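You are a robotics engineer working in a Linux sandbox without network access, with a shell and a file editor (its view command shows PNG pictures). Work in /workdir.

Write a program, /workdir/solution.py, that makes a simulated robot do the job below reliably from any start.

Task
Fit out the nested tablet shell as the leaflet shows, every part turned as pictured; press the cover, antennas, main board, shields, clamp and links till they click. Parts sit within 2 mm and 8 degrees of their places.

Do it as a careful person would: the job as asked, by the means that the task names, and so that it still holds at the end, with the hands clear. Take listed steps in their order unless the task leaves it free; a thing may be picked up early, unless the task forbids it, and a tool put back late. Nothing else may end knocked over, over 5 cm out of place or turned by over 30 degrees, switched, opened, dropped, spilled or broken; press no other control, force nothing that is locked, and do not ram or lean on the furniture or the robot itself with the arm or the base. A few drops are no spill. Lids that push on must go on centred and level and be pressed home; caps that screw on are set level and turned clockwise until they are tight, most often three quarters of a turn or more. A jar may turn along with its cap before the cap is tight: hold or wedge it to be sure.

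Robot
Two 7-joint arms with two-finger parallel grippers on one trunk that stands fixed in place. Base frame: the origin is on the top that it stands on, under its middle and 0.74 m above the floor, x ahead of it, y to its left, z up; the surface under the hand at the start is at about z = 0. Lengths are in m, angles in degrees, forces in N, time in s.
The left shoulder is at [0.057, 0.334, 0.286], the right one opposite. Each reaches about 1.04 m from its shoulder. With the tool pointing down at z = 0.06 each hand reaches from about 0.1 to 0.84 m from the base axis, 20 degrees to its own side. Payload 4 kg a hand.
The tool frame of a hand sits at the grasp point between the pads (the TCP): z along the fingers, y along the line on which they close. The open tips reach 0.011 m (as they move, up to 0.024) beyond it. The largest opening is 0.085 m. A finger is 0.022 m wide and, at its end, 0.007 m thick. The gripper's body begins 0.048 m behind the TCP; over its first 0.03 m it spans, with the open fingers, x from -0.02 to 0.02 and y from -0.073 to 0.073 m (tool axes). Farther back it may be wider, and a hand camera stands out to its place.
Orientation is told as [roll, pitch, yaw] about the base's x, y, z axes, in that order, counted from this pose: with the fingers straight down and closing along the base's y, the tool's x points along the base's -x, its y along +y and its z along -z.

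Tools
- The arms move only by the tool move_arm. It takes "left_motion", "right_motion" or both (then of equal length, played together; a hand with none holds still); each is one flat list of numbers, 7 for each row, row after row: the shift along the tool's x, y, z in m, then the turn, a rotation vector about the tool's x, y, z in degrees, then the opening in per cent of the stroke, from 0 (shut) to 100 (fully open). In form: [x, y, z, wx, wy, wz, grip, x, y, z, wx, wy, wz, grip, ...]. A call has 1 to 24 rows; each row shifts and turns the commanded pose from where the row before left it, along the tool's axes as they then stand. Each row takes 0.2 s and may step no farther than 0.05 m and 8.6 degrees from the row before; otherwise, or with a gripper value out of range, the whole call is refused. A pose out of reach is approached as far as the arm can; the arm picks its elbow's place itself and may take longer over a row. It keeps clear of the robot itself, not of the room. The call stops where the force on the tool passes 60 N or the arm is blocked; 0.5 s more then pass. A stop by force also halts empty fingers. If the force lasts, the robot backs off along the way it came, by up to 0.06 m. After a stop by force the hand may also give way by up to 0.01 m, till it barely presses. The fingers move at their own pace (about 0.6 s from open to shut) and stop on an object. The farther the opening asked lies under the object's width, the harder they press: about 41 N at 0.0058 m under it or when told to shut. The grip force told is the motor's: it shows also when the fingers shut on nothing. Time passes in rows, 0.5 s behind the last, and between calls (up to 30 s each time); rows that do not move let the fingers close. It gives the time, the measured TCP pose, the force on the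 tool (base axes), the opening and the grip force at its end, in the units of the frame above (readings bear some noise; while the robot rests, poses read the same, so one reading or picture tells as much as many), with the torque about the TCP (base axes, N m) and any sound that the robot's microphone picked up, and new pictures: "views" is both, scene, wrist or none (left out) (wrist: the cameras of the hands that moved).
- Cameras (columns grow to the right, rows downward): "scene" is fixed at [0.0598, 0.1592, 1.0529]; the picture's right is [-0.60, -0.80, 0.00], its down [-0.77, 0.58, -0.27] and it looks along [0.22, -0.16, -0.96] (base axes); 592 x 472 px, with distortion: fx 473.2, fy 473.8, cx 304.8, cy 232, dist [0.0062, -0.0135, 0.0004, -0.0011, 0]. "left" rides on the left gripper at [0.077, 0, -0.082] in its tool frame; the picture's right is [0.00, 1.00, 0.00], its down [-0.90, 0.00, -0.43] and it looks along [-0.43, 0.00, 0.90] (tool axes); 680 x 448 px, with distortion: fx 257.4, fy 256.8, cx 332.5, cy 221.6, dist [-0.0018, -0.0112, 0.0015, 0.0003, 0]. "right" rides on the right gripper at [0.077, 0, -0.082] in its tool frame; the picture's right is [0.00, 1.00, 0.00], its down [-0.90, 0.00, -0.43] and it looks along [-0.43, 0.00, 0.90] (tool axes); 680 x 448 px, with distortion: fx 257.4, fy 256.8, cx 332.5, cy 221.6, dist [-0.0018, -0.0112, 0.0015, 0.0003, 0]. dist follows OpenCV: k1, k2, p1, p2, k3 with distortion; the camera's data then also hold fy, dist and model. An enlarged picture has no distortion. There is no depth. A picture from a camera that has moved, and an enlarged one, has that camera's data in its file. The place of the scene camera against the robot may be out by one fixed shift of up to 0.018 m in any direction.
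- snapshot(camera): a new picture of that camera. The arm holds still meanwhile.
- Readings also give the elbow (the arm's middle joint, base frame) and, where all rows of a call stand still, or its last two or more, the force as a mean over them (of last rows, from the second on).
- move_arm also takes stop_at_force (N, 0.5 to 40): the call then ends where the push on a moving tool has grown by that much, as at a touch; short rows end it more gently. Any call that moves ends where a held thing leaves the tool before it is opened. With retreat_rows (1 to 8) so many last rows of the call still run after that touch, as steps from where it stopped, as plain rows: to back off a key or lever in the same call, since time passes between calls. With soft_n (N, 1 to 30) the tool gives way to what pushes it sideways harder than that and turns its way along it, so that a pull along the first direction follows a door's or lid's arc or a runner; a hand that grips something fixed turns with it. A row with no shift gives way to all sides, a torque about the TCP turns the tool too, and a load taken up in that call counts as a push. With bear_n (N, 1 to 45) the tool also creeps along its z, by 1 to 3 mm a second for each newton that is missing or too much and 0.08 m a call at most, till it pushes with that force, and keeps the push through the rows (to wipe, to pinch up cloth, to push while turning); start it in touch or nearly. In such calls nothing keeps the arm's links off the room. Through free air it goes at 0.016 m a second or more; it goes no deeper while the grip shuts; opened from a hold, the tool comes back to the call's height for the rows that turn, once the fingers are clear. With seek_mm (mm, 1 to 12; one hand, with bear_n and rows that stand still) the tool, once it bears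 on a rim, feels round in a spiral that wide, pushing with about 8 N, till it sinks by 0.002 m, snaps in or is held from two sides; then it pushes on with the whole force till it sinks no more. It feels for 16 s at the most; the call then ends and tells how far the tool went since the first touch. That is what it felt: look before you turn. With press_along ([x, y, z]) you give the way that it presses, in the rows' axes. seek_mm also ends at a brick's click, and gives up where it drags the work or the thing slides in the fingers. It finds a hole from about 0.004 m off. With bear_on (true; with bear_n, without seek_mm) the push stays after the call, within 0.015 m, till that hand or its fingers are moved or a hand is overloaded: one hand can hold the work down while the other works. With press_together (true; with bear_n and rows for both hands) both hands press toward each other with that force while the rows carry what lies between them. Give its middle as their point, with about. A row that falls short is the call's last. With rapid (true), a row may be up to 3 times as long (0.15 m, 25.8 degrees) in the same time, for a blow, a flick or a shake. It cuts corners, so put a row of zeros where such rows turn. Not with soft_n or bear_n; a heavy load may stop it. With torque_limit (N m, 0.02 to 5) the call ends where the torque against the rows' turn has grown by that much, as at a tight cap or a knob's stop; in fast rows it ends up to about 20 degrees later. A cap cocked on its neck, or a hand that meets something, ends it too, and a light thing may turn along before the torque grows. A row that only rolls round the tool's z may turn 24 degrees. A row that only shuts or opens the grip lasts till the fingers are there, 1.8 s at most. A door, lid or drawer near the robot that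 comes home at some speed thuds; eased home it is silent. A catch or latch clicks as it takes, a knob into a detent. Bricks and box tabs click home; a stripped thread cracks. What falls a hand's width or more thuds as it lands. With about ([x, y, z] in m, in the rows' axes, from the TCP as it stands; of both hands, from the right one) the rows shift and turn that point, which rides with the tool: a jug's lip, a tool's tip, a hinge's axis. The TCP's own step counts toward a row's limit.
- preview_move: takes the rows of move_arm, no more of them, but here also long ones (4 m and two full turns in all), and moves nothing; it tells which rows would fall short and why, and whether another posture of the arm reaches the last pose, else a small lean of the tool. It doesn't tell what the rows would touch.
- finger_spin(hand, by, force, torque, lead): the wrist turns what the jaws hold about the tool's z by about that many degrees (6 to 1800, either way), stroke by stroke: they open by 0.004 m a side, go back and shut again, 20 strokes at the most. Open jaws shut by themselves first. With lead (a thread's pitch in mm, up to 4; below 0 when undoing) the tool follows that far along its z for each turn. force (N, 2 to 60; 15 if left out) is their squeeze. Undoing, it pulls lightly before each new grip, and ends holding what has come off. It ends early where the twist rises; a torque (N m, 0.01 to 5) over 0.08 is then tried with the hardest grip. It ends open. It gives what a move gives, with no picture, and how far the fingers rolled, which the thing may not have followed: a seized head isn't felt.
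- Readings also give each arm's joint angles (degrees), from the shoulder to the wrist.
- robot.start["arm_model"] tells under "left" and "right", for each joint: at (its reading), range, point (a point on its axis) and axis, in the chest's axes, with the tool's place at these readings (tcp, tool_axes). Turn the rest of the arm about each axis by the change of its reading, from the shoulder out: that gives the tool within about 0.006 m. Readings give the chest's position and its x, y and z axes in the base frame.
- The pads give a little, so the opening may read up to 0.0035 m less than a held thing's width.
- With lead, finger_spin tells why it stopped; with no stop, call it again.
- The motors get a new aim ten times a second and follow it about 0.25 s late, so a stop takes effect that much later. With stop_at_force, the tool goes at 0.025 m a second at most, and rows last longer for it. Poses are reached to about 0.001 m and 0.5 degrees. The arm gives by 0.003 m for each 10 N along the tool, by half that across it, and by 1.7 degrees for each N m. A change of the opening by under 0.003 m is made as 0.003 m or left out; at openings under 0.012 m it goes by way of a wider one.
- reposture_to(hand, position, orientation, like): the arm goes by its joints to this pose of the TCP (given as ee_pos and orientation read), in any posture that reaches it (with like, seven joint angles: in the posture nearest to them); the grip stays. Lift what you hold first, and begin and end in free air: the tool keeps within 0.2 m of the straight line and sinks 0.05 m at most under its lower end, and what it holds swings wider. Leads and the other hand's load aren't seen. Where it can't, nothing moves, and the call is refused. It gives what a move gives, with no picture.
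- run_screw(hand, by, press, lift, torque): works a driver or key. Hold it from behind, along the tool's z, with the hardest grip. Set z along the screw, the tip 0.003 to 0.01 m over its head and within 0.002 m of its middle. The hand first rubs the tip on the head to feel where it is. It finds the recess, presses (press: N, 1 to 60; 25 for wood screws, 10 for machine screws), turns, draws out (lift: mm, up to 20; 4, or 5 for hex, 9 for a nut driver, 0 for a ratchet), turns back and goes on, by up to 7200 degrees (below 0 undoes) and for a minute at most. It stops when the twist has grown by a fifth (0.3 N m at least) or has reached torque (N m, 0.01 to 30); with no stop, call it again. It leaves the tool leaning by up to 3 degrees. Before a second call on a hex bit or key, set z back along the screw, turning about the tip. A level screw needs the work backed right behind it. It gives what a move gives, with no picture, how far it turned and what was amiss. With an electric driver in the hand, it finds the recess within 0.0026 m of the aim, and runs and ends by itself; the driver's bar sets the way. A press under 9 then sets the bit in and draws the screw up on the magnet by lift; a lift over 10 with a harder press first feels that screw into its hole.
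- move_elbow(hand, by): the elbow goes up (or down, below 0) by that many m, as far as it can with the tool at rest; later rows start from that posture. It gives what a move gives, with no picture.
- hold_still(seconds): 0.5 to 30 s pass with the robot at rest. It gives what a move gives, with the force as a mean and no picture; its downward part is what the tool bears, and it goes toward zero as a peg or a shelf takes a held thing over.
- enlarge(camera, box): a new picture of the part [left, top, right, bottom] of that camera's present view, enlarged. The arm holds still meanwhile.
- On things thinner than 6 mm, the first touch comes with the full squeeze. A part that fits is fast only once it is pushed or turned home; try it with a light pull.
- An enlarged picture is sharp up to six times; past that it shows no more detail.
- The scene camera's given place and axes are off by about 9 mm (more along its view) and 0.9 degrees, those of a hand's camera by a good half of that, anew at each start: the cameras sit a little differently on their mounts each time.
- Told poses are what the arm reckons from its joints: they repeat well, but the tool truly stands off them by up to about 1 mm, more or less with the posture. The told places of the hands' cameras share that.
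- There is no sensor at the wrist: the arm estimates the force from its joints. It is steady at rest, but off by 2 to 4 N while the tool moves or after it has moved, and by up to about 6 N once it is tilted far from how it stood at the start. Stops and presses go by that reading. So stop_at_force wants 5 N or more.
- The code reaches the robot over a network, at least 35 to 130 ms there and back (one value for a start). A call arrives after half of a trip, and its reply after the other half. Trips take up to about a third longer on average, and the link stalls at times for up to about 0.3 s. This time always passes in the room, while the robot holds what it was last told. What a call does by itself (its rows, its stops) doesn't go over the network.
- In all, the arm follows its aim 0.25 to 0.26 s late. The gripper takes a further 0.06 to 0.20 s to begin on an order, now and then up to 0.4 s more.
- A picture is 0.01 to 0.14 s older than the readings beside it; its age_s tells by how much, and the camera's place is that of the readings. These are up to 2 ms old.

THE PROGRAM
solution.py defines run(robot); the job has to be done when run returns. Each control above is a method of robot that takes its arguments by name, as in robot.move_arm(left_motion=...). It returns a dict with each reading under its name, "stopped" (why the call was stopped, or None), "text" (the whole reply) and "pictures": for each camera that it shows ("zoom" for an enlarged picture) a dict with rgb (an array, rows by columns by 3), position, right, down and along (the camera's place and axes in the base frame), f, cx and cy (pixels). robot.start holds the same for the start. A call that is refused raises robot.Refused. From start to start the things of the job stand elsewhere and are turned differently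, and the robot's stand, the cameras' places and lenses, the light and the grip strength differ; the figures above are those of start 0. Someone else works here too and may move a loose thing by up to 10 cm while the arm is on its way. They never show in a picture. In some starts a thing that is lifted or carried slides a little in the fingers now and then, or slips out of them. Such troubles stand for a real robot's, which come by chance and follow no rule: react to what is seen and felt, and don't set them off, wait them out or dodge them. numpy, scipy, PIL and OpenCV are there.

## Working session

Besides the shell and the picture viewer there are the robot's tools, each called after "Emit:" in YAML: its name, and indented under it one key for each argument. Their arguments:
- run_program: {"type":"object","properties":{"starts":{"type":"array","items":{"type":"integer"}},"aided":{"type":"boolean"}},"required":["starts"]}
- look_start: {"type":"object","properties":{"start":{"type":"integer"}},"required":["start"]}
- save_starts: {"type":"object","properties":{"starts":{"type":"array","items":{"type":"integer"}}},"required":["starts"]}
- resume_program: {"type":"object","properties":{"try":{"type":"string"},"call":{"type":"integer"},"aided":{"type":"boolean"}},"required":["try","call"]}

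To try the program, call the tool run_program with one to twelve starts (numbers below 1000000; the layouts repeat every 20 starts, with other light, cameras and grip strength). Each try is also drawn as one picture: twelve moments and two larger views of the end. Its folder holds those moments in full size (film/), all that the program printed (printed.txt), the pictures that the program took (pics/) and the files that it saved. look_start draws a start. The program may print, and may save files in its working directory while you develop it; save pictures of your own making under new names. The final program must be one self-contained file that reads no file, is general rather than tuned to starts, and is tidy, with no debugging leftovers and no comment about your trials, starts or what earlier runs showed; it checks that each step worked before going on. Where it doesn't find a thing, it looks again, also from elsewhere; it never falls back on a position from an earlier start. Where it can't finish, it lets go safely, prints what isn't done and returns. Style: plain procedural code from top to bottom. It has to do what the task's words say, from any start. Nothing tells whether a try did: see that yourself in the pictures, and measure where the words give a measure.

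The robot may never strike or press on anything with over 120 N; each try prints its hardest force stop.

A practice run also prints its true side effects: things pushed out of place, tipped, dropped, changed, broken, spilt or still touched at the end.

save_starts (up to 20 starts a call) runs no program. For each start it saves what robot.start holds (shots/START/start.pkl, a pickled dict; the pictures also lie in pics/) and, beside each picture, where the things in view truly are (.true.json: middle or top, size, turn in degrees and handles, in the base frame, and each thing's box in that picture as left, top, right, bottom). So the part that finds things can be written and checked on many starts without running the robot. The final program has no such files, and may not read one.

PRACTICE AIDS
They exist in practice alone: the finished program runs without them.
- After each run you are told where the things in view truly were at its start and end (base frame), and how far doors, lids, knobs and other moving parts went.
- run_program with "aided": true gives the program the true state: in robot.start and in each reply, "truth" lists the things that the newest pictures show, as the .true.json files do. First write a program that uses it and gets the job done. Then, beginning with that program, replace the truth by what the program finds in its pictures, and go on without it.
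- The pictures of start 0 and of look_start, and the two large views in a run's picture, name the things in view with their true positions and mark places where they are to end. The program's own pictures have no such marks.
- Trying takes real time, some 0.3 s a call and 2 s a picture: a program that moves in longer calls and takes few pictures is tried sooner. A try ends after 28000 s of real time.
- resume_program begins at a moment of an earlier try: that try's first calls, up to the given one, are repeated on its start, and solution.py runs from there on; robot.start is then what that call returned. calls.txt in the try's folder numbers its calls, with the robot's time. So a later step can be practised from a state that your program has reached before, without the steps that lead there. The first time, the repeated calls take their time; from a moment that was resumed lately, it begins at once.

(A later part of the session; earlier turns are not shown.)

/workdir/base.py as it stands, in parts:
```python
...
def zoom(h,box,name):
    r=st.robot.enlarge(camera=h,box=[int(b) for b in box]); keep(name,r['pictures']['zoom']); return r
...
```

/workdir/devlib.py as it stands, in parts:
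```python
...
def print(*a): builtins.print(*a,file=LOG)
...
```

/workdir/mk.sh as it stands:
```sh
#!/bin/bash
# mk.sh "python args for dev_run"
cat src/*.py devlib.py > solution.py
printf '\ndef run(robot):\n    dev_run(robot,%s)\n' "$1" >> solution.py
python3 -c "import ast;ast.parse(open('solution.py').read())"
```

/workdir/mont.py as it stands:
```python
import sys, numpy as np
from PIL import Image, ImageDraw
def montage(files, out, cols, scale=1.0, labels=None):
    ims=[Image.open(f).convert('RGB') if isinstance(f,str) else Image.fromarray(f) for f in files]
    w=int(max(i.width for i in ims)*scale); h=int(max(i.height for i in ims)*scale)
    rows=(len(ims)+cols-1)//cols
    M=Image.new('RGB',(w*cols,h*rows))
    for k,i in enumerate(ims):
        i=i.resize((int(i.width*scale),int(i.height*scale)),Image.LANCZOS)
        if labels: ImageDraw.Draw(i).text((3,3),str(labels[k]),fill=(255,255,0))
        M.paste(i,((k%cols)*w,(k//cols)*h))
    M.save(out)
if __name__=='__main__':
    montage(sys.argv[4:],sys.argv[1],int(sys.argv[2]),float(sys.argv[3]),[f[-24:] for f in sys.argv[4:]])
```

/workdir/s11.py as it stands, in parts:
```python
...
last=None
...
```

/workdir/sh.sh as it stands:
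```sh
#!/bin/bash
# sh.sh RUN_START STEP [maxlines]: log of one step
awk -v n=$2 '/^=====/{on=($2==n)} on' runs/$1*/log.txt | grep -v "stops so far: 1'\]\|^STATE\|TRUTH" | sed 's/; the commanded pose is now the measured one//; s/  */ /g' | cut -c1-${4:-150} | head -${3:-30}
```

Emit:
run_program:
  starts: [220,221,222,223,224,225,226,227,228,229,230,231]

```text
start 220: the program ran to its end; ended at 1389 s after 1250 calls; force stops 0; side effects: none; picture: runs/054_start220/film.png
truly, at the start (base frame, m): kitted charging board middle [0.401, -0.368, 0.015], turned 74.0 degrees; vibration motor middle [0.255, -0.193, 0.016], turned -106.0 degrees; headphone jack middle [0.237, -0.254, 0.016], turned 166.0 degrees; volume key block middle [0.261, -0.342, 0.016], turned -20.0 degrees; rear camera middle [0.266, 0.265, 0.016], turned -59.0 degrees; front camera middle [0.231, 0.342, 0.016], turned -73.0 degrees; battery cell middle [0.366, -0.22, 0.015], turned -104.0 degrees; speaker box middle [0.308, -0.177, 0.016], turned -103.0 degrees; battery cell middle [0.33, -0.339, 0.015], turned -108.0 degrees; speaker box middle [0.293, -0.235, 0.016], turned -14.0 degrees; port cover middle [0.273, -0.29, 0.015], turned -109.0 degrees; ribbon clamp middle [0.258, 0.396, 0.016], turned -69.0 degrees; main board middle [0.394, 0.314, 0.015], turned -63.0 degrees; large shield middle [0.39, 0.396, 0.012], turned 25.0 degrees; small shield middle [0.361, 0.457, 0.012], turned -68.0 degrees; antenna middle [0.317, 0.274, 0.016], turned -62.0 degrees
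truly, at the end (base frame, m): kitted charging board middle [0.32, -0.072, 0.015], turned 90.0 degrees; vibration motor middle [0.258, -0.018, 0.016], turned -107.0 degrees; headphone jack middle [0.383, -0.018, 0.016], turned -90.0 degrees; volume key block middle [0.383, 0.046, 0.016], turned -90.0 degrees; rear camera middle [0.379, 0.126, 0.017], turned -90.0 degrees; front camera middle [0.261, 0.126, 0.017], turned 0.0 degrees; battery cell middle [0.351, 0.011, 0.016], turned -90.0 degrees; speaker box middle [0.373, -0.06, 0.016], turned -90.0 degrees; battery cell middle [0.289, 0.011, 0.016], turned -90.0 degrees; speaker box middle [0.267, -0.06, 0.016], turned -90.0 degrees; port cover middle [0.32, -0.078, 0.018], turned -91.0 degrees; ribbon clamp middle [0.32, 0.067, 0.017], turned -90.0 degrees; main board middle [0.32, 0.103, 0.017], turned -90.0 degrees; large shield middle [0.344, 0.106, 0.019], turned 90.0 degrees; small shield middle [0.298, 0.106, 0.019], turned -90.0 degrees; antenna middle [0.379, 0.092, 0.016], turned -90.0 degrees
All parts are fitted.

start 221: the program ran to its end; ended at 1772 s after 1610 calls; force stops 0; side effects: none; picture: runs/054_start221/film.png
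truly, at the start (base frame, m): kitted charging board middle [0.366, -0.322, 0.015], turned 72.0 degrees; vibration motor middle [0.226, -0.143, 0.016], turned -108.0 degrees; headphone jack middle [0.206, -0.203, 0.016], turned 164.0 degrees; volume key block middle [0.227, -0.292, 0.016], turned -22.0 degrees; rear camera middle [0.193, 0.344, 0.016], turned -77.0 degrees; front camera middle [0.182, 0.427, 0.016], turned -91.0 degrees; battery cell middle [0.336, -0.174, 0.015], turned -106.0 degrees; speaker box middle [0.279, -0.128, 0.016], turned -105.0 degrees; battery cell middle [0.296, -0.291, 0.015], turned -110.0 degrees; speaker box middle [0.263, -0.186, 0.016], turned -16.0 degrees; port cover middle [0.241, -0.24, 0.015], turned -111.0 degrees; ribbon clamp middle [0.225, 0.471, 0.016], turned -87.0 degrees; main board middle [0.33, 0.351, 0.015], turned -81.0 degrees; large shield middle [0.35, 0.43, 0.012], turned 7.0 degrees; small shield middle [0.342, 0.497, 0.012], turned -86.0 degrees; antenna middle [0.244, 0.336, 0.016], turned -80.0 degrees
truly, at the end (base frame, m): kitted charging board middle [0.27, -0.022, 0.015], turned 91.0 degrees; vibration motor middle [0.208, 0.032, 0.016], turned -102.0 degrees; headphone jack middle [0.332, 0.032, 0.016], turned -90.0 degrees; volume key block middle [0.332, 0.096, 0.016], turned -90.0 degrees; rear camera middle [0.329, 0.176, 0.017], turned -90.0 degrees; front camera middle [0.211, 0.176, 0.017], turned -90.0 degrees; battery cell middle [0.238, 0.061, 0.016], turned -90.0 degrees; speaker box middle [0.322, -0.01, 0.016], turned -90.0 degrees; battery cell middle [0.301, 0.061, 0.016], turned -90.0 degrees; speaker box middle [0.216, -0.01, 0.016], turned -90.0 degrees; port cover middle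 [0.27, -0.028, 0.018], turned -90.0 degrees; ribbon clamp middle [0.27, 0.117, 0.017], turned 90.0 degrees; main board middle [0.27, 0.153, 0.017], turned -90.0 degrees; large shield middle [0.294, 0.156, 0.019], turned 90.0 degrees; small shield middle [0.248, 0.156, 0.019], turned -90.0 degrees; antenna middle [0.211, 0.142, 0.016], turned -90.0 degrees
the left hand did not get through (stopped in row 11 (left hand): the held thing left the tool; the commanded pose is now the measured one); trying again
the left hand did not get through (stopped in row 4 (left hand): the held thing left the tool; the commanded pose is now the measured one); trying again
All parts are fitted.

start 222: the program ran to its end; ended at 1731 s after 1471 calls; force stops 0; side effects: none; picture: runs/054_start222/film.png
truly, at the start (base frame, m): kitted charging board middle [0.389, -0.379, 0.015], turned 95.0 degrees; vibration motor middle [0.191, -0.266, 0.016], turned -85.0 degrees; headphone jack middle [0.195, -0.33, 0.016], turned -173.0 degrees; volume key block middle [0.248, -0.404, 0.016], turned 1.0 degrees; rear camera middle [0.278, 0.333, 0.016], turned -94.0 degrees; front camera middle [0.293, 0.416, 0.016], turned -108.0 degrees; battery cell middle [0.304, -0.253, 0.015], turned -83.0 degrees; speaker box middle [0.234, -0.233, 0.016], turned -82.0 degrees; battery cell middle [0.312, -0.377, 0.015], turned -87.0 degrees; speaker box middle [0.241, -0.292, 0.016], turned 7.0 degrees; port cover middle [0.242, -0.35, 0.015], turned -88.0 degrees; ribbon clamp middle [0.347, 0.445, 0.016], turned -104.0 degrees; main board middle [0.411, 0.299, 0.015], turned -98.0 degrees; large shield middle [0.454, 0.369, 0.012], turned -10.0 degrees; small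 shield middle [0.466, 0.436, 0.012], turned -103.0 degrees; antenna middle [0.325, 0.311, 0.016], turned -97.0 degrees
truly, at the end (base frame, m): kitted charging board middle [0.32, -0.073, 0.015], turned 90.0 degrees; vibration motor middle [0.258, -0.018, 0.016], turned 69.0 degrees; headphone jack middle [0.383, -0.018, 0.016], turned -90.0 degrees; volume key block middle [0.383, 0.046, 0.016], turned -90.0 degrees; rear camera middle [0.379, 0.126, 0.017], turned -90.0 degrees; front camera middle [0.261, 0.126, 0.017], turned -90.0 degrees; battery cell middle [0.289, 0.011, 0.016], turned -90.0 degrees; speaker box middle [0.372, -0.06, 0.016], turned -90.0 degrees; battery cell middle [0.351, 0.011, 0.016], turned -90.0 degrees; speaker box middle [0.266, -0.06, 0.016], turned 90.0 degrees; port cover middle [0.32, -0.078, 0.018], turned -89.0 degrees; ribbon clamp middle [0.32, 0.067, 0.017], turned -90.0 degrees; main board middle [0.32, 0.103, 0.017], turned -90.0 degrees; large shield middle [0.344, 0.106, 0.019], turned 90.0 degrees; small shield middle [0.298, 0.106, 0.019], turned -90.0 degrees; antenna middle [0.379, 0.092, 0.016], turned -90.0 degrees
the two cameras disagree on the volume keys; trying again
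the volume keys is not there; looking elsewhere
the volume keys is not there; looking elsewhere
All parts are fitted.

start 223: the program ran to its end; ended at 1473 s after 1340 calls; force stops 0; side effects: none; picture: runs/054_start223/film.png
truly, at the start (base frame, m): kitted charging board middle [0.343, -0.611, 0.015], turned 84.0 degrees; vibration motor middle [0.169, -0.465, 0.016], turned -96.0 degrees; headphone jack middle [0.162, -0.529, 0.016], turned 176.0 degrees; volume key block middle [0.201, -0.611, 0.016], turned -10.0 degrees; front camera middle [0.129, 0.154, 0.016], turned -116.0 degrees; battery cell middle [0.283, -0.472, 0.015], turned -94.0 degrees; speaker box middle [0.217, -0.44, 0.016], turned -93.0 degrees; battery cell middle [0.268, -0.595, 0.015], turned -98.0 degrees; speaker box middle [0.214, -0.5, 0.016], turned -4.0 degrees; port cover middle [0.204, -0.557, 0.015], turned -99.0 degrees; ribbon clamp middle [0.186, 0.175, 0.016], turned -112.0 degrees; main board middle [0.23, 0.022, 0.015], turned -106.0 degrees; large shield middle [0.282, 0.085, 0.012], turned -18.0 degrees; small shield middle [0.303, 0.15, 0.012], turned -111.0 degrees; antenna middle [0.146, 0.046, 0.016], turned -105.0 degrees; battery link middle [0.223, 0.109, 0.014], turned -104.0 degrees
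truly, at the end (base frame, m): kitted charging board middle [0.27, -0.322, 0.015], turned 91.0 degrees; vibration motor middle [0.209, -0.268, 0.016], turned -68.0 degrees; headphone jack middle [0.333, -0.268, 0.016], turned -90.0 degrees; volume key block middle [0.333, -0.204, 0.016], turned -90.0 degrees; rear camera middle [0.329, -0.124, 0.017], turned -90.0 degrees; front camera middle [0.211, -0.124, 0.017], turned -90.0 degrees; battery cell middle [0.239, -0.239, 0.016], turned -90.0 degrees; speaker box middle [0.217, -0.31, 0.016], turned -90.0 degrees; battery cell middle [0.301, -0.239, 0.016], turned -90.0 degrees; speaker box middle [0.323, -0.31, 0.016], turned 90.0 degrees; port cover middle [0.271, -0.328, 0.018], turned -90.0 degrees; ribbon clamp middle [0.27, -0.183, 0.017], turned -90.0 degrees; main board middle [0.27, -0.147, 0.017], turned -90.0 degrees; large shield middle [0.294, -0.144, 0.019], turned -90.0 degrees; small shield middle [0.248, -0.144, 0.019], turned -90.0 degrees; antenna middle [0.211, -0.158, 0.016], turned -90.0 degrees
All parts are fitted.

start 224: the program ran to its end; ended at 1515 s after 1301 calls; force stops 0; side effects: none; picture: runs/054_start224/film.png
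truly, at the start (base frame, m): kitted charging board middle [0.421, -0.283, 0.015], turned 89.0 degrees; vibration motor middle [0.235, -0.152, 0.016], turned -91.0 degrees; headphone jack middle [0.233, -0.216, 0.016], turned -179.0 degrees; volume key block middle [0.279, -0.295, 0.016], turned -5.0 degrees; rear camera middle [0.188, 0.399, 0.016], turned -98.0 degrees; front camera middle [0.208, 0.481, 0.016], turned -112.0 degrees; battery cell middle [0.349, -0.15, 0.015], turned -89.0 degrees; speaker box middle [0.281, -0.123, 0.016], turned -88.0 degrees; battery cell middle [0.345, -0.274, 0.015], turned -93.0 degrees; speaker box middle [0.282, -0.183, 0.016], turned 1.0 degrees; port cover middle [0.277, -0.241, 0.015], turned -94.0 degrees; ribbon clamp middle [0.264, 0.506, 0.016], turned -108.0 degrees; main board middle [0.318, 0.356, 0.015], turned -102.0 degrees; large shield middle [0.366, 0.423, 0.012], turned -14.0 degrees; small shield middle [0.382, 0.489, 0.012], turned -107.0 degrees; antenna middle [0.233, 0.373, 0.016], turned -101.0 degrees
truly, at the end (base frame, m): kitted charging board middle [0.27, 0.029, 0.015], turned 90.0 degrees; vibration motor middle [0.208, 0.082, 0.016], turned -89.0 degrees; headphone jack middle [0.333, 0.082, 0.016], turned -90.0 degrees; volume key block middle [0.333, 0.146, 0.016], turned -90.0 degrees; rear camera middle [0.329, 0.226, 0.017], turned -90.0 degrees; front camera middle [0.211, 0.227, 0.017], turned -90.0 degrees; battery cell middle [0.302, 0.112, 0.016], turned -90.0 degrees; speaker box middle [0.323, 0.041, 0.016], turned -90.0 degrees; battery cell middle [0.239, 0.112, 0.016], turned -90.0 degrees; speaker box middle [0.217, 0.04, 0.016], turned 91.0 degrees; port cover middle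 [0.27, 0.022, 0.018], turned -91.0 degrees; ribbon clamp middle [0.27, 0.167, 0.017], turned -90.0 degrees; main board middle [0.27, 0.203, 0.017], turned -90.0 degrees; large shield middle [0.294, 0.207, 0.019], turned -90.0 degrees; small shield middle [0.248, 0.206, 0.019], turned -90.0 degrees; antenna middle [0.211, 0.192, 0.016], turned -89.0 degrees
All parts are fitted.

start 225: the program ran to its end; ended at 1446 s after 1249 calls; force stops 0; side effects: none; picture: runs/054_start225/film.png
truly, at the start (base frame, m): kitted charging board middle [0.338, -0.37, 0.015], turned 76.0 degrees; volume key block middle [0.197, -0.349, 0.016], turned -18.0 degrees; rear camera middle [0.201, 0.278, 0.016], turned -94.0 degrees; front camera middle [0.215, 0.361, 0.016], turned -108.0 degrees; battery cell middle [0.298, -0.224, 0.015], turned -102.0 degrees; speaker box middle [0.238, -0.182, 0.016], turned -101.0 degrees; battery cell middle [0.266, -0.344, 0.015], turned -106.0 degrees; speaker box middle [0.225, -0.241, 0.016], turned -12.0 degrees; port cover middle [0.208, -0.296, 0.015], turned -107.0 degrees; ribbon clamp middle [0.269, 0.391, 0.016], turned -104.0 degrees; main board middle [0.334, 0.245, 0.015], turned -98.0 degrees; large shield middle [0.377, 0.315, 0.012], turned -10.0 degrees; small shield middle [0.388, 0.382, 0.012], turned -103.0 degrees; antenna middle [0.248, 0.256, 0.016], turned -97.0 degrees; battery link middle [0.315, 0.33, 0.014], turned -96.0 degrees; antenna middle [0.256, 0.318, 0.016], turned -12.0 degrees
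truly, at the end (base frame, m): kitted charging board middle [0.321, -0.072, 0.015], turned 90.0 degrees; vibration motor middle [0.258, -0.018, 0.016], turned -111.0 degrees; headphone jack middle [0.383, -0.017, 0.016], turned -90.0 degrees; volume key block middle [0.383, 0.046, 0.016], turned -89.0 degrees; rear camera middle [0.379, 0.126, 0.017], turned -90.0 degrees; front camera middle [0.261, 0.126, 0.017], turned -89.0 degrees; battery cell middle [0.352, 0.011, 0.016], turned -90.0 degrees; speaker box middle [0.374, -0.06, 0.016], turned -90.0 degrees; battery cell middle [0.29, 0.012, 0.016], turned -90.0 degrees; speaker box middle [0.268, -0.06, 0.016], turned -90.0 degrees; port cover middle [0.32, -0.078, 0.018], turned -90.0 degrees; ribbon clamp middle [0.32, 0.067, 0.017], turned -90.0 degrees; main board middle [0.32, 0.103, 0.017], turned -90.0 degrees; large shield middle [0.344, 0.106, 0.019], turned -90.0 degrees; small shield middle [0.298, 0.106, 0.019], turned -90.0 degrees; antenna middle [0.261, 0.092, 0.016], turned -90.0 degrees
All parts are fitted.

start 226: the program ran to its end; ended at 1416 s after 1296 calls; force stops 0; side effects: none; picture: runs/054_start226/film.png
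truly, at the start (base frame, m): kitted charging board middle [0.397, -0.349, 0.015], turned 116.0 degrees; volume key block middle [0.276, -0.424, 0.016], turned 22.0 degrees; rear camera middle [0.229, 0.325, 0.016], turned -99.0 degrees; front camera middle [0.25, 0.406, 0.016], turned -113.0 degrees; battery cell middle [0.272, -0.263, 0.015], turned -62.0 degrees; speaker box middle [0.2, -0.27, 0.016], turned -61.0 degrees; battery cell middle [0.325, -0.375, 0.015], turned -66.0 degrees; speaker box middle [0.228, -0.323, 0.016], turned 28.0 degrees; port cover middle [0.25, -0.376, 0.015], turned -67.0 degrees; ribbon clamp middle [0.306, 0.43, 0.016], turned -109.0 degrees; main board middle [0.358, 0.28, 0.015], turned -103.0 degrees; large shield middle [0.407, 0.346, 0.012], turned -15.0 degrees; small shield middle [0.425, 0.411, 0.012], turned -108.0 degrees; antenna middle [0.273, 0.299, 0.016], turned -102.0 degrees; battery link middle [0.347, 0.366, 0.014], turned -101.0 degrees; antenna middle [0.287, 0.359, 0.016], turned -17.0 degrees
truly, at the end (base frame, m): kitted charging board middle [0.321, -0.072, 0.015], turned 90.0 degrees; vibration motor middle [0.258, -0.018, 0.016], turned 88.0 degrees; headphone jack middle [0.383, -0.018, 0.016], turned -90.0 degrees; volume key block middle [0.383, 0.046, 0.016], turned -90.0 degrees; rear camera middle [0.379, 0.126, 0.017], turned -91.0 degrees; front camera middle [0.261, 0.126, 0.017], turned -90.0 degrees; battery cell middle [0.289, 0.011, 0.016], turned -90.0 degrees; speaker box middle [0.373, -0.06, 0.016], turned -90.0 degrees; battery cell middle [0.351, 0.011, 0.016], turned -90.0 degrees; speaker box middle [0.267, -0.06, 0.016], turned 90.0 degrees; port cover middle [0.32,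 -0.078, 0.018], turned -90.0 degrees; ribbon clamp middle [0.32, 0.067, 0.017], turned -90.0 degrees; main board middle [0.32, 0.103, 0.017], turned -90.0 degrees; large shield middle [0.344, 0.106, 0.019], turned 90.0 degrees; small shield middle [0.298, 0.106, 0.019], turned -89.0 degrees; antenna middle [0.379, 0.092, 0.016], turned -90.0 degrees
All parts are fitted.

start 227: the program ran to its end; ended at 1556 s after 1443 calls; force stops 0; side effects: none; picture: runs/054_start227/film.png
truly, at the start (base frame, m): kitted charging board middle [0.41, -0.397, 0.015], turned 72.0 degrees; vibration motor middle [0.271, -0.217, 0.016], turned -108.0 degrees; headphone jack middle [0.25, -0.277, 0.016], turned 164.0 degrees; volume key block middle [0.27, -0.366, 0.016], turned -22.0 degrees; rear camera middle [0.268, 0.304, 0.016], turned -77.0 degrees; front camera middle [0.258, 0.388, 0.016], turned -91.0 degrees; battery cell middle [0.38, -0.248, 0.015], turned -106.0 degrees; speaker box middle [0.324, -0.202, 0.016], turned -105.0 degrees; battery cell middle [0.34, -0.365, 0.015], turned -110.0 degrees; speaker box middle [0.307, -0.26, 0.016], turned -16.0 degrees; port cover middle [0.285, -0.314, 0.015], turned -111.0 degrees; ribbon clamp middle [0.301, 0.431, 0.016], turned -87.0 degrees; main board middle [0.405, 0.311, 0.015], turned -81.0 degrees; large shield middle [0.425, 0.39, 0.012], turned 7.0 degrees; small shield middle [0.417, 0.457, 0.012], turned -86.0 degrees; antenna middle [0.319, 0.296, 0.016], turned -80.0 degrees
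truly, at the end (base frame, m): kitted charging board middle [0.321, -0.072, 0.015], turned 90.0 degrees; vibration motor middle [0.258, -0.018, 0.016], turned -103.0 degrees; headphone jack middle [0.383, -0.018, 0.016], turned -90.0 degrees; volume key block middle [0.383, 0.046, 0.016], turned -90.0 degrees; rear camera middle [0.379, 0.126, 0.017], turned -89.0 degrees; front camera middle [0.262, 0.126, 0.017], turned -90.0 degrees; battery cell middle [0.289, 0.011, 0.016], turned -90.0 degrees; speaker box middle [0.373, -0.06, 0.016], turned -90.0 degrees; battery cell middle [0.351, 0.011, 0.016], turned -90.0 degrees; speaker box middle [0.267, -0.06, 0.016], turned -90.0 degrees; port cover middle [0.32, -0.078, 0.018], turned -90.0 degrees; ribbon clamp middle [0.32, 0.067, 0.017], turned -90.0 degrees; main board middle [0.32, 0.103, 0.017], turned -90.0 degrees; large shield middle [0.344, 0.106, 0.019], turned 90.0 degrees; small shield middle [0.298, 0.106, 0.019], turned -90.0 degrees; antenna middle [0.379, 0.092, 0.016], turned -90.0 degrees
the right hand did not get through (stopped in row 5 (right hand): the held thing left the tool; the commanded pose is now the measured one); trying again
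All parts are fitted.

start 228: the program ran to its end; ended at 1473 s after 1348 calls; force stops 0; side effects: none; picture: runs/054_start228/film.png
truly, at the start (base frame, m): kitted charging board middle [0.307, -0.58, 0.015], turned 121.0 degrees; vibration motor middle [0.08, -0.568, 0.016], turned -59.0 degrees; headphone jack middle [0.113, -0.623, 0.016], turned -147.0 degrees; volume key block middle [0.193, -0.665, 0.016], turned 27.0 degrees; battery cell middle [0.175, -0.505, 0.015], turned -57.0 degrees; speaker box middle [0.104, -0.518, 0.016], turned -56.0 degrees; battery cell middle [0.238, -0.612, 0.015], turned -61.0 degrees; speaker box middle [0.137, -0.569, 0.016], turned 33.0 degrees; port cover middle [0.163, -0.62, 0.015], turned -62.0 degrees; ribbon clamp middle [0.192, 0.115, 0.016], turned -79.0 degrees; main board middle [0.311, 0.01, 0.015], turned -73.0 degrees; large shield middle [0.321, 0.091, 0.012], turned 15.0 degrees; small shield middle [0.304, 0.157, 0.012], turned -78.0 degrees; antenna middle [0.228, -0.016, 0.016], turned -72.0 degrees; battery link middle [0.259, 0.079, 0.014], turned -71.0 degrees; antenna middle [0.21, 0.043, 0.016], turned 13.0 degrees
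truly, at the end (base frame, m): kitted charging board middle [0.271, -0.323, 0.015], turned 89.0 degrees; headphone jack middle [0.333, -0.268, 0.016], turned -90.0 degrees; volume key block middle [0.334, -0.204, 0.016], turned -91.0 degrees; rear camera middle [0.33, -0.124, 0.017], turned -90.0 degrees; front camera middle [0.212, -0.124, 0.017], turned -90.0 degrees; battery cell middle [0.24, -0.24, 0.016], turned -90.0 degrees; speaker box middle [0.218, -0.31, 0.016], turned 90.0 degrees; battery cell middle [0.302, -0.239, 0.016], turned -90.0 degrees; speaker box middle [0.323, -0.31, 0.016], turned 90.0 degrees; port cover middle [0.271, -0.328, 0.018], turned -89.0 degrees; ribbon clamp middle [0.27, -0.183, 0.017], turned -90.0 degrees; main board middle [0.27, -0.147, 0.017], turned -90.0 degrees; large shield middle [0.294, -0.144, 0.019], turned 90.0 degrees; small shield middle [0.248, -0.144, 0.019], turned -90.0 degrees; antenna middle [0.211, -0.158, 0.016], turned -90.0 degrees; battery link middle [0.303, -0.182, 0.019], turned -91.0 degrees
All parts are fitted.

start 229: the program ran to its end; ended at 1373 s after 1286 calls; force stops 0; side effects: none; picture: runs/054_start229/film.png
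truly, at the start (base frame, m): kitted charging board middle [0.425, -0.386, 0.015], turned 80.0 degrees; vibration motor middle [0.262, -0.227, 0.016], turned -100.0 degrees; headphone jack middle [0.25, -0.29, 0.016], turned 172.0 degrees; volume key block middle [0.283, -0.375, 0.016], turned -14.0 degrees; rear camera middle [0.289, 0.285, 0.016], turned -54.0 degrees; front camera middle [0.246, 0.357, 0.016], turned -68.0 degrees; battery cell middle [0.375, -0.243, 0.015], turned -98.0 degrees; speaker box middle [0.312, -0.206, 0.016], turned -97.0 degrees; battery cell middle [0.352, -0.365, 0.015], turned -102.0 degrees; speaker box middle [0.304, -0.265, 0.016], turned -8.0 degrees; port cover middle [0.29, -0.322, 0.015], turned -103.0 degrees; ribbon clamp middle [0.268, 0.414, 0.016], turned -64.0 degrees; main board middle [0.412, 0.345, 0.015], turned -58.0 degrees; large shield middle [0.399, 0.426, 0.012], turned 30.0 degrees; small shield middle [0.365, 0.485, 0.012], turned -63.0 degrees; antenna middle [0.339, 0.298, 0.016], turned -57.0 degrees
truly, at the end (base frame, m): kitted charging board middle [0.32, -0.073, 0.015], turned 90.0 degrees; vibration motor middle [0.258, -0.018, 0.016], turned -112.0 degrees; headphone jack middle [0.383, -0.018, 0.016], turned -90.0 degrees; volume key block middle [0.383, 0.046, 0.016], turned -91.0 degrees; rear camera middle [0.379, 0.126, 0.017], turned -90.0 degrees; front camera middle [0.261, 0.126, 0.017], turned -90.0 degrees; battery cell middle [0.289, 0.011, 0.016], turned -90.0 degrees; speaker box middle [0.373, -0.06, 0.016], turned -90.0 degrees; battery cell middle [0.351, 0.011, 0.016], turned -90.0 degrees; speaker box middle [0.267, -0.06, 0.016], turned -91.0 degrees; port cover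 middle [0.32, -0.078, 0.018], turned -90.0 degrees; ribbon clamp middle [0.32, 0.067, 0.017], turned -90.0 degrees; main board middle [0.32, 0.103, 0.017], turned -90.0 degrees; large shield middle [0.344, 0.106, 0.019], turned 90.0 degrees; small shield middle [0.298, 0.106, 0.019], turned -91.0 degrees; antenna middle [0.379, 0.092, 0.016], turned -90.0 degrees
All parts are fitted.

start 230: the program ran to its end; ended at 1743 s after 1548 calls; force stops 0; side effects: none; picture: runs/054_start230/film.png
truly, at the start (base frame, m): kitted charging board middle [0.364, -0.115, 0.015], turned 116.0 degrees; vibration motor middle [0.139, -0.083, 0.016], turned -64.0 degrees; volume key block middle [0.243, -0.19, 0.016], turned 22.0 degrees; rear camera middle [0.227, 0.442, 0.016], turned -74.0 degrees; front camera middle [0.211, 0.524, 0.016], turned -88.0 degrees; battery cell middle [0.239, -0.029, 0.015], turned -62.0 degrees; speaker box middle [0.167, -0.035, 0.016], turned -61.0 degrees; battery cell middle [0.292, -0.141, 0.015], turned -66.0 degrees; speaker box middle [0.195, -0.088, 0.016], turned 28.0 degrees; port cover middle [0.217, -0.142, 0.015], turned -67.0 degrees; ribbon clamp middle [0.252, 0.57, 0.016], turned -84.0 degrees; main board middle [0.363, 0.457, 0.015], turned -78.0 degrees; large shield middle [0.379, 0.537, 0.012], turned 10.0 degrees; small shield middle [0.367, 0.604, 0.012], turned -83.0 degrees; antenna middle [0.278, 0.437, 0.016], turned -77.0 degrees; battery link middle [0.316, 0.53, 0.014], turned -76.0 degrees
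truly, at the end (base frame, m): kitted charging board middle [0.321, 0.128, 0.015], turned 90.0 degrees; vibration motor middle [0.258, 0.182, 0.016], turned -66.0 degrees; headphone jack middle [0.383, 0.182, 0.016], turned -90.0 degrees; volume key block middle [0.383, 0.246, 0.016], turned -90.0 degrees; rear camera middle [0.379, 0.326, 0.017], turned -90.0 degrees; front camera middle [0.261, 0.326, 0.017], turned -90.0 degrees; battery cell middle [0.289, 0.211, 0.016], turned -90.0 degrees; speaker box middle [0.267, 0.14, 0.016], turned -90.0 degrees; battery cell middle [0.351, 0.211, 0.016], turned -90.0 degrees; speaker box middle [0.373, 0.14, 0.016], turned 90.0 degrees; port cover middle [0.32, 0.122, 0.018], turned -90.0 degrees; ribbon clamp middle [0.32, 0.267, 0.017], turned -90.0 degrees; main board middle [0.32, 0.303, 0.017], turned -90.0 degrees; large shield middle [0.344, 0.306, 0.019], turned 90.0 degrees; small shield middle [0.298, 0.306, 0.019], turned -90.0 degrees; antenna middle [0.379, 0.292, 0.016], turned -90.0 degrees
the two cameras disagree on the volume keys; trying again
the left hand did not get through (stopped in row 4 (left hand): the held thing left the tool; the commanded pose is now the measured one); trying again
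All parts are fitted.

start 231: the program ran to its end; ended at 1430 s after 1258 calls; force stops 0; side effects: none; picture: runs/054_start231/film.png
truly, at the start (base frame, m): kitted charging board middle [0.422, -0.361, 0.015], turned 95.0 degrees; vibration motor middle [0.223, -0.25, 0.016], turned -85.0 degrees; headphone jack middle [0.228, -0.314, 0.016], turned -173.0 degrees; volume key block middle [0.282, -0.387, 0.016], turned 1.0 degrees; rear camera middle [0.241, 0.225, 0.016], turned -57.0 degrees; front camera middle [0.202, 0.299, 0.016], turned -71.0 degrees; battery cell middle [0.337, -0.236, 0.015], turned -83.0 degrees; speaker box middle [0.267, -0.216, 0.016], turned -82.0 degrees; battery cell middle [0.346, -0.359, 0.015], turned -87.0 degrees; speaker box middle [0.274, -0.275, 0.016], turned 7.0 degrees; port cover middle [0.275, -0.334, 0.015], turned -88.0 degrees; ribbon clamp middle [0.228, 0.355, 0.016], turned -67.0 degrees; main board middle [0.367, 0.279, 0.015], turned -61.0 degrees; large shield middle [0.359, 0.36, 0.012], turned 27.0 degrees; small shield middle [0.328, 0.42, 0.012], turned -66.0 degrees; antenna middle [0.292, 0.235, 0.016], turned -60.0 degrees
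truly, at the end (base frame, m): kitted charging board middle [0.27, -0.122, 0.015], turned 90.0 degrees; vibration motor middle [0.208, -0.067, 0.016], turned -88.0 degrees; headphone jack middle [0.333, -0.067, 0.016], turned -90.0 degrees; volume key block middle [0.333, -0.003, 0.016], turned -90.0 degrees; rear camera middle [0.329, 0.076, 0.017], turned -88.0 degrees; front camera middle [0.211, 0.076, 0.017], turned -180.0 degrees; battery cell middle [0.301, -0.039, 0.016], turned -90.0 degrees; speaker box middle [0.323, -0.109, 0.016], turned -91.0 degrees; battery cell middle [0.239, -0.039, 0.016], turned -90.0 degrees; speaker box middle [0.217, -0.11, 0.016], turned 90.0 degrees; port cover middle [0.27, -0.128, 0.018], turned -90.0 degrees; ribbon clamp middle [0.27, 0.017, 0.017], turned -90.0 degrees; main board middle [0.27, 0.053, 0.017], turned -90.0 degrees; large shield middle [0.294, 0.056, 0.019], turned 90.0 degrees; small shield middle [0.248, 0.056, 0.019], turned -90.0 degrees; antenna middle [0.211, 0.042, 0.016], turned -90.0 degrees
All parts are fitted.
```

```bash
cd /workdir; ls runs/054_start222/pics | wc -l; ls runs/054_start222/pics | tail -5; ls runs/054_start222/film; cat runs/054_start222/printed.txt; grep -c . runs/054_start222/calls.txt
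```

```text
460
990_zoom.png
994_zoom.json
994_zoom.png
999_zoom.json
999_zoom.png
00_0s.png
01_50s.png
02_87s.png
03_173s.png
04_270s.png
05_372s.png
06_572s.png
07_798s.png
08_982s.png
09_1210s.png
10_1413s.png
11_1731s.png
the two cameras disagree on the volume keys; trying again
the volume keys is not there; looking elsewhere
the volume keys is not there; looking elsewhere
All parts are fitted.
1471
```

```bash
cd /workdir; cat > last.sh <<'E'
#!/bin/bash
# last.sh RUN: montage of the last enlarged picture of each start
f=""; for d in runs/$1_start*; do n=$(ls $d/pics | grep zoom.png | sort -n | tail -1); f="$f $d/pics/$n"; done
python3 mont.py v/last.jpg 3 ${2:-0.9} $f
E
chmod +x last.sh; ./last.sh 054; python3 -c "
import cv2;print(cv2.imread('v/last.jpg').shape)"; ./mk.sh "None,7,tries=30"
```

```text
(1616, 1836, 3)
```

View /workdir/v/last.jpg

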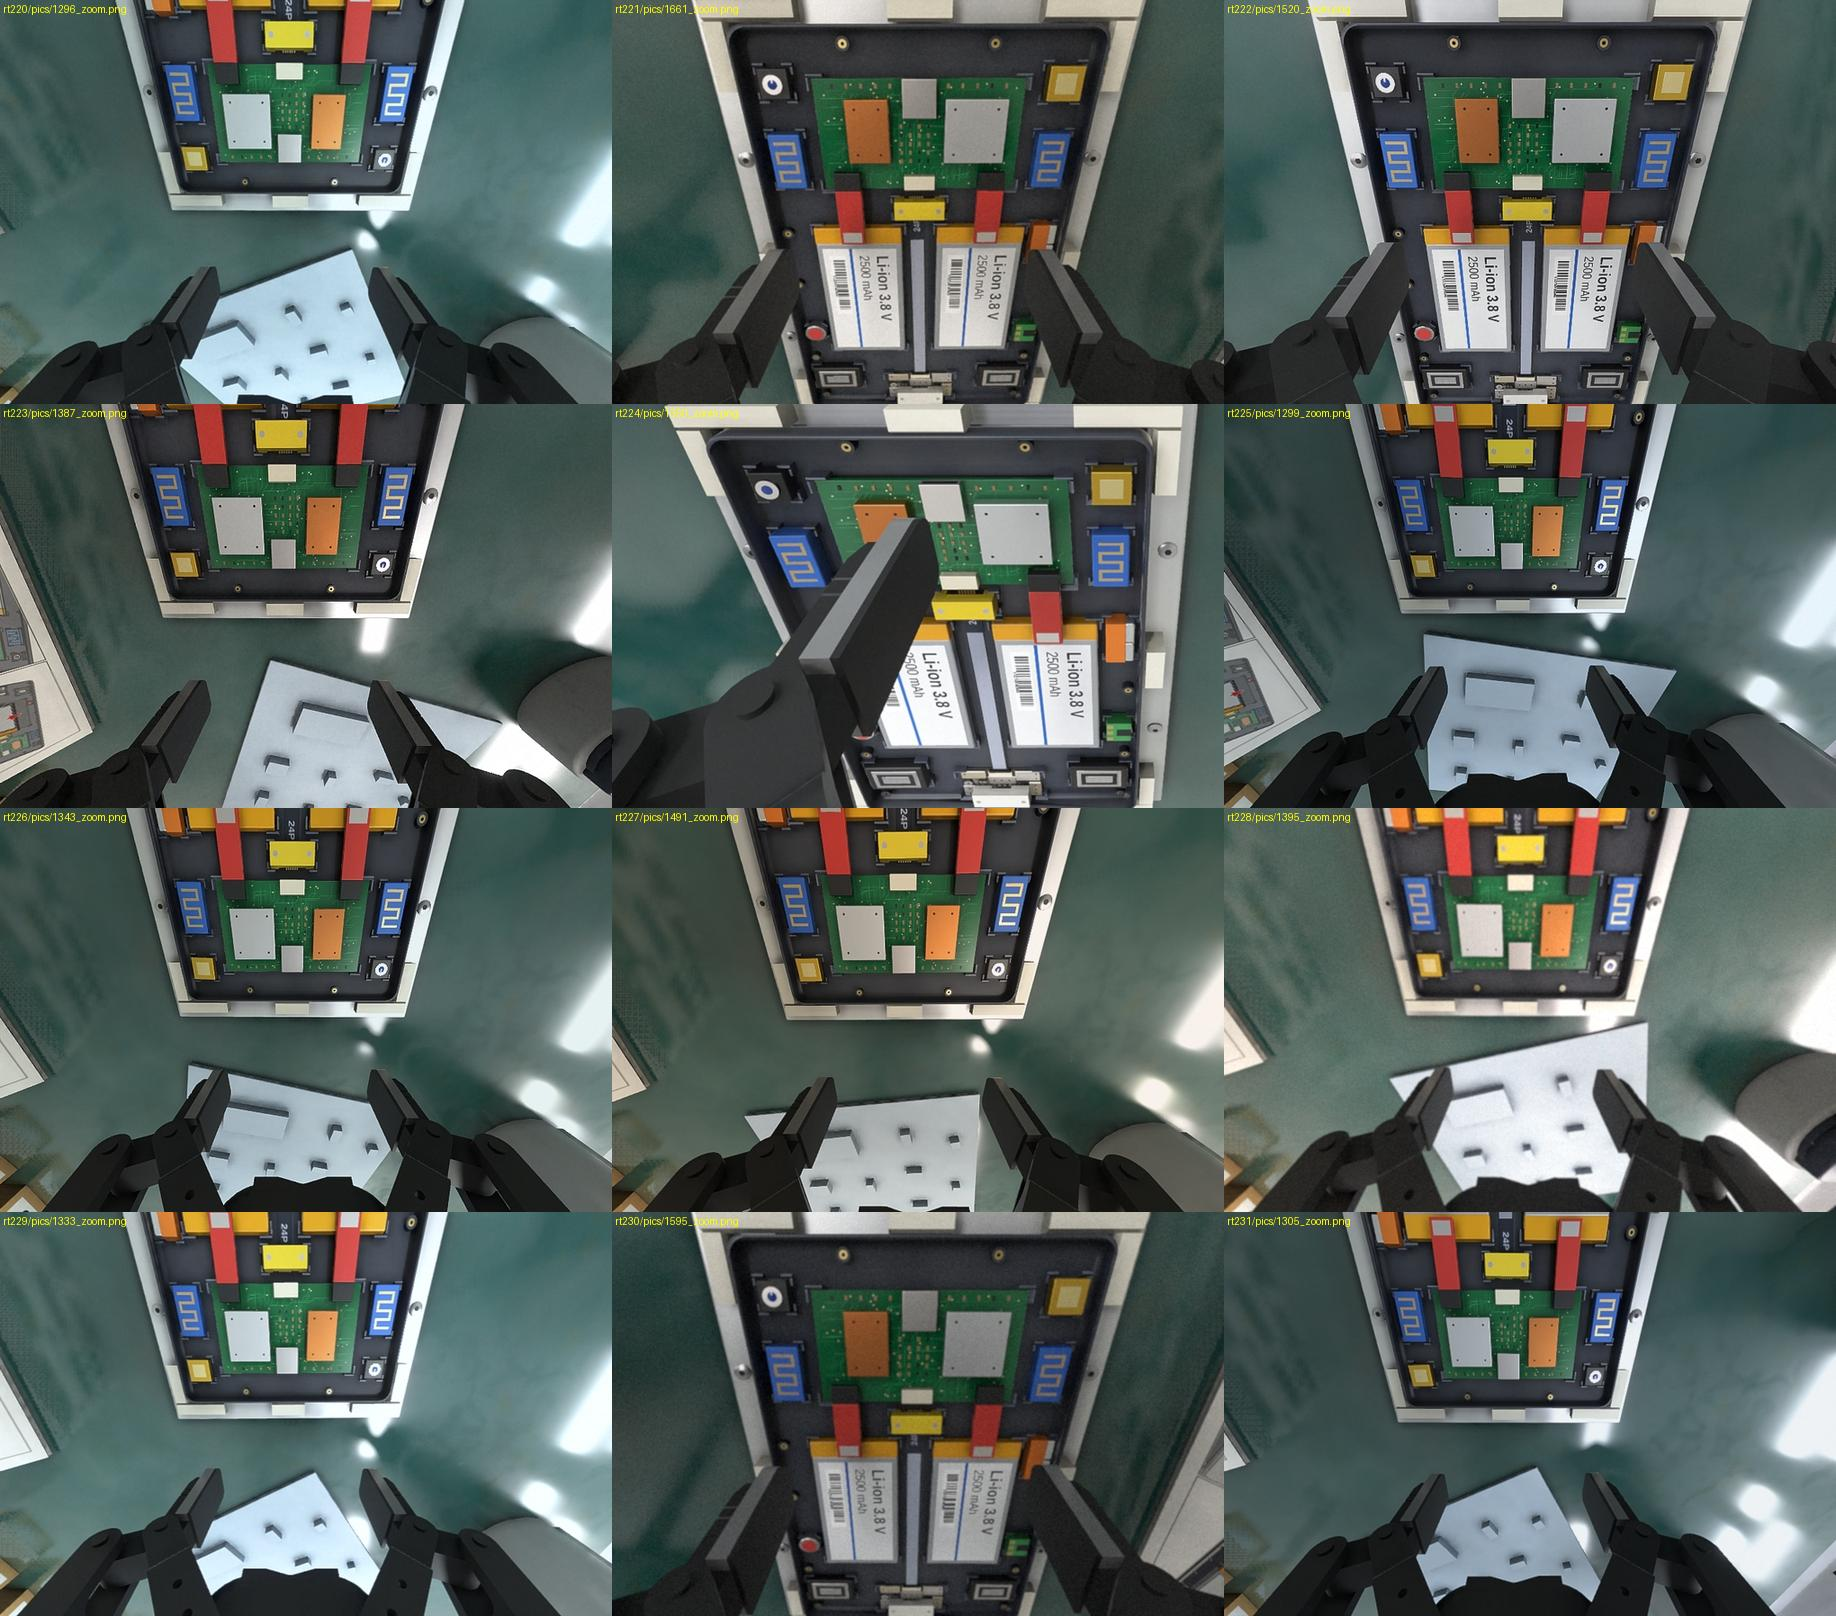

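Emit:
run_program:
  starts: [222,230]

```text
start 222: the program ran to its end; ended at 806 s after 676 calls; force stops 0; side effects: none; picture: runs/055_start222/film.png
truly, at the start (base frame, m): kitted charging board middle [0.389, -0.379, 0.015], turned 95.0 degrees; vibration motor middle [0.191, -0.266, 0.016], turned -85.0 degrees; headphone jack middle [0.195, -0.33, 0.016], turned -173.0 degrees; volume key block middle [0.248, -0.404, 0.016], turned 1.0 degrees; rear camera middle [0.278, 0.333, 0.016], turned -94.0 degrees; front camera middle [0.293, 0.416, 0.016], turned -108.0 degrees; battery cell middle [0.304, -0.253, 0.015], turned -83.0 degrees; speaker box middle [0.234, -0.233, 0.016], turned -82.0 degrees; battery cell middle [0.312, -0.377, 0.015], turned -87.0 degrees; speaker box middle [0.241, -0.292, 0.016], turned 7.0 degrees; port cover middle [0.242, -0.35, 0.015], turned -88.0 degrees; ribbon clamp middle [0.347, 0.445, 0.016], turned -104.0 degrees; main board middle [0.411, 0.299, 0.015], turned -98.0 degrees; large shield middle [0.454, 0.369, 0.012], turned -10.0 degrees; small shield middle [0.466, 0.436, 0.012], turned -103.0 degrees; antenna middle [0.325, 0.311, 0.016], turned -97.0 degrees
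truly, at the end (base frame, m): kitted charging board middle [0.32, -0.072, 0.015], turned 90.0 degrees; vibration motor middle [0.258, -0.019, 0.016], turned 76.0 degrees; headphone jack middle [0.383, -0.018, 0.016], turned -90.0 degrees; volume key block middle [0.383, 0.046, 0.016], turned -89.0 degrees; rear camera middle [0.278, 0.333, 0.016], turned -94.0 degrees; front camera middle [0.293, 0.416, 0.016], turned -108.0 degrees; battery cell middle [0.304, -0.253, 0.015], turned -83.0 degrees; speaker box middle [0.373, -0.06, 0.016], turned -90.0 degrees; battery cell middle [0.312, -0.377, 0.015], turned -87.0 degrees; speaker box middle [0.267, -0.06, 0.016], turned 90.0 degrees; port cover middle [0.32, -0.078, 0.018], turned -90.0 degrees; ribbon clamp middle [0.347, 0.445, 0.016], turned -104.0 degrees; main board middle [0.411, 0.299, 0.015], turned -98.0 degrees; large shield middle [0.454, 0.369, 0.012], turned -10.0 degrees; small shield middle [0.466, 0.436, 0.012], turned -103.0 degrees; antenna middle [0.325, 0.311, 0.016], turned -97.0 degrees

start 230: the program ran to its end; ended at 594 s after 493 calls; force stops 0; side effects: none; picture: runs/055_start230/film.png
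truly, at the start (base frame, m): kitted charging board middle [0.364, -0.115, 0.015], turned 116.0 degrees; vibration motor middle [0.139, -0.083, 0.016], turned -64.0 degrees; volume key block middle [0.243, -0.19, 0.016], turned 22.0 degrees; rear camera middle [0.227, 0.442, 0.016], turned -74.0 degrees; front camera middle [0.211, 0.524, 0.016], turned -88.0 degrees; battery cell middle [0.239, -0.029, 0.015], turned -62.0 degrees; speaker box middle [0.167, -0.035, 0.016], turned -61.0 degrees; battery cell middle [0.292, -0.141, 0.015], turned -66.0 degrees; speaker box middle [0.195, -0.088, 0.016], turned 28.0 degrees; port cover middle [0.217, -0.142, 0.015], turned -67.0 degrees; ribbon clamp middle [0.252, 0.57, 0.016], turned -84.0 degrees; main board middle [0.363, 0.457, 0.015], turned -78.0 degrees; large shield middle [0.379, 0.537, 0.012], turned 10.0 degrees; small shield middle [0.367, 0.604, 0.012], turned -83.0 degrees; antenna middle [0.278, 0.437, 0.016], turned -77.0 degrees; battery link middle [0.316, 0.53, 0.014], turned -76.0 degrees
truly, at the end (base frame, m): kitted charging board middle [0.32, 0.128, 0.015], turned 90.0 degrees; vibration motor middle [0.257, 0.182, 0.016], turned -64.0 degrees; headphone jack middle [0.383, 0.182, 0.016], turned -91.0 degrees; volume key block middle [0.382, 0.246, 0.016], turned -90.0 degrees; rear camera middle [0.227, 0.442, 0.016], turned -74.0 degrees; front camera middle [0.211, 0.524, 0.016], turned -88.0 degrees; battery cell middle [0.239, -0.029, 0.015], turned -62.0 degrees; speaker box middle [0.267, 0.14, 0.016], turned -90.0 degrees; battery cell middle [0.292, -0.141, 0.015], turned -66.0 degrees; speaker box middle [0.373, 0.14, 0.016], turned 90.0 degrees; port cover middle [0.32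, 0.122, 0.018], turned -90.0 degrees; ribbon clamp middle [0.252, 0.57, 0.016], turned -84.0 degrees; main board middle [0.363, 0.457, 0.015], turned -78.0 degrees; large shield middle [0.379, 0.537, 0.012], turned 10.0 degrees; small shield middle [0.367, 0.604, 0.012], turned -83.0 degrees; antenna middle [0.278, 0.437, 0.016], turned -77.0 degrees
```

```bash
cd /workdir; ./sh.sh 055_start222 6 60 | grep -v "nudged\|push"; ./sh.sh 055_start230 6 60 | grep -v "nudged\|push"
```

```text
===== 6 volume keys
 exam#28 l sup 0.91/1 [434. -70.6] z 12.6 yaw 91 tilt 3.5 moved 1.1
 exam#29 r sup 0.92/2 [433.8 -78.1] z 13.0 yaw 91 tilt 0.0 moved 7.5
the two cameras disagree on the volume keys; trying again
 over#8 right at 491 -5 z 114
 exam#30 r sup 0.94/158 [433.6 -78.2] z 13.0 yaw 91 tilt 0.0 moved 0.8
 carry right grip 180 -10 [-1. 0. 2.82] drop 0.0 d 258
 conf#31 sup 0.85 [-0.4 -0.3]
 open 7.0 gap 12.0 sq 19.1 F [-1.8 -0.4 1.4] t=661.6
 REST [19. 31. 0.] 90
 hold 32 0.25 sup0 0.57 sup 0.58 gap 12.0
 shell 6 [1.44 0.24 0.17] -0.04
 open 18.0 gap 18.1 sq 0.0 F [ 0.1 -0.2 3. ] t=682.2
 exam#33 r sup 0.96/1 [20.4 31. ] z 13.5 yaw 91 tilt 0.0 moved 1.4
 carry right grip 270 0 [-0. -4.7 2.6] drop 0.2 d 451
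 conf#34 sup 0.50 [ 0.34 -0.34]
 open 19.0 gap 23.9 sq 19.6 F [1.5 0.2 1.6] t=698.9
 hold 35 0.25 sup0 0.61 sup 0.61 gap 23.9
 shell 5 [1.9 0.72 0.24] -0.03
 open 30.0 gap 30.0 sq 0.2 F [ 0.9 -0.5 1.4] t=711.6
 exam#36 r sup 0.94/1 [-14.5 63.4] z 13.5 yaw 0 tilt 0.0 moved 1.6
 shell 7 [1.23 1.19 0.32] -0.03
 INSEAT [ 0.25 -0.78 -0.51] 0.5 tilt 0.2
 hover right lean 0
 HOME
 RECHECK 2
 exam#37 r sup 1.00/1 [90.7 52.5] z 13.5 yaw 0 tilt 0.0 moved 0.8
 shell 9 [ 0.38 -0.23 0.34] -0.02
 INSEAT [ 0.26 -0.23 -0.63] 0.1 tilt 0.2
 hover right lean 0
 HOME
 RECHECK 3
 exam#38 r sup 0.99/1 [ 89.8 -54.7] z 13.5 yaw -0 tilt 0.0 moved 1.8
 shell 4 [-0.28 -1.99 0.71] -0.06
 INSEAT [ 0.02 0.17 -0.67] 0.0 tilt 0.0
 hover right lean 0
 HOME
 RECHECK 4
 exam#39 r sup 0.96/1 [ 47.6 -63. ] z 13.5 yaw 0 tilt 0.0 moved 1.1
 shell 4 [-0.23 -1.57 0.59] -0.05
 INSEAT [-0.22 0.5 -0.57] 0.1 tilt 0.0
 hover right lean 0
 HOME
 RECHECK 5
===== 6 volume keys
 elbow reposture_to left [-4.5, 14.8, 25.3, 58.1, -6.6, 108.4, 26.9] -> [-19.7, 14.8, 1.8, 57.0, -0.3, 108.3, 21.3] t=520 
 exam#24 r sup 0.96/1 [419.3 -82.6] z 13.0 yaw 112 tilt 0.0 moved 6.0
 carry right grip 90 10 [-0. -8.7 3.65] drop 0.0 d 254
 conf#25 sup 0.76 [-0.71 0.68]
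 open 19.0 gap 23.9 sq 18.0 F [-0.1 -1. 2.7] t=535.4
 hold 26 -0.5 sup0 0.49 sup 0.61 gap 23.9
 shell 9 [ 0.41 -0.38 0. ] 0.01
 open 30.0 gap 30.1 sq 0.0 F [2.1 1.4 2.2] t=552.6
 elbow reposture_to right [-23.9, 19.1, -39.8, 55.1, 12.8, 109.8, -10.0] -> [-1.8, 15.1, -1.7, 56.8, 0.3, 108.0, 0.3] t=564 
 exam#27 r sup 0.96/1 [-14.9 62.1] z 13.5 yaw -0 tilt 0.0 moved 1.5
 shell 4 [ 0.9 -1.04 -0.11] 0.08
 INSEAT [0.15 0.19 0.22] -0.1 tilt 0.1
 hover right lean 0
 HOME
Stopped: dev stop. Not done: front camera, rear camera, antenna, antenna, main board, large shield, small shield, ribbon clamp, battery cell, battery 
END real 598s
```

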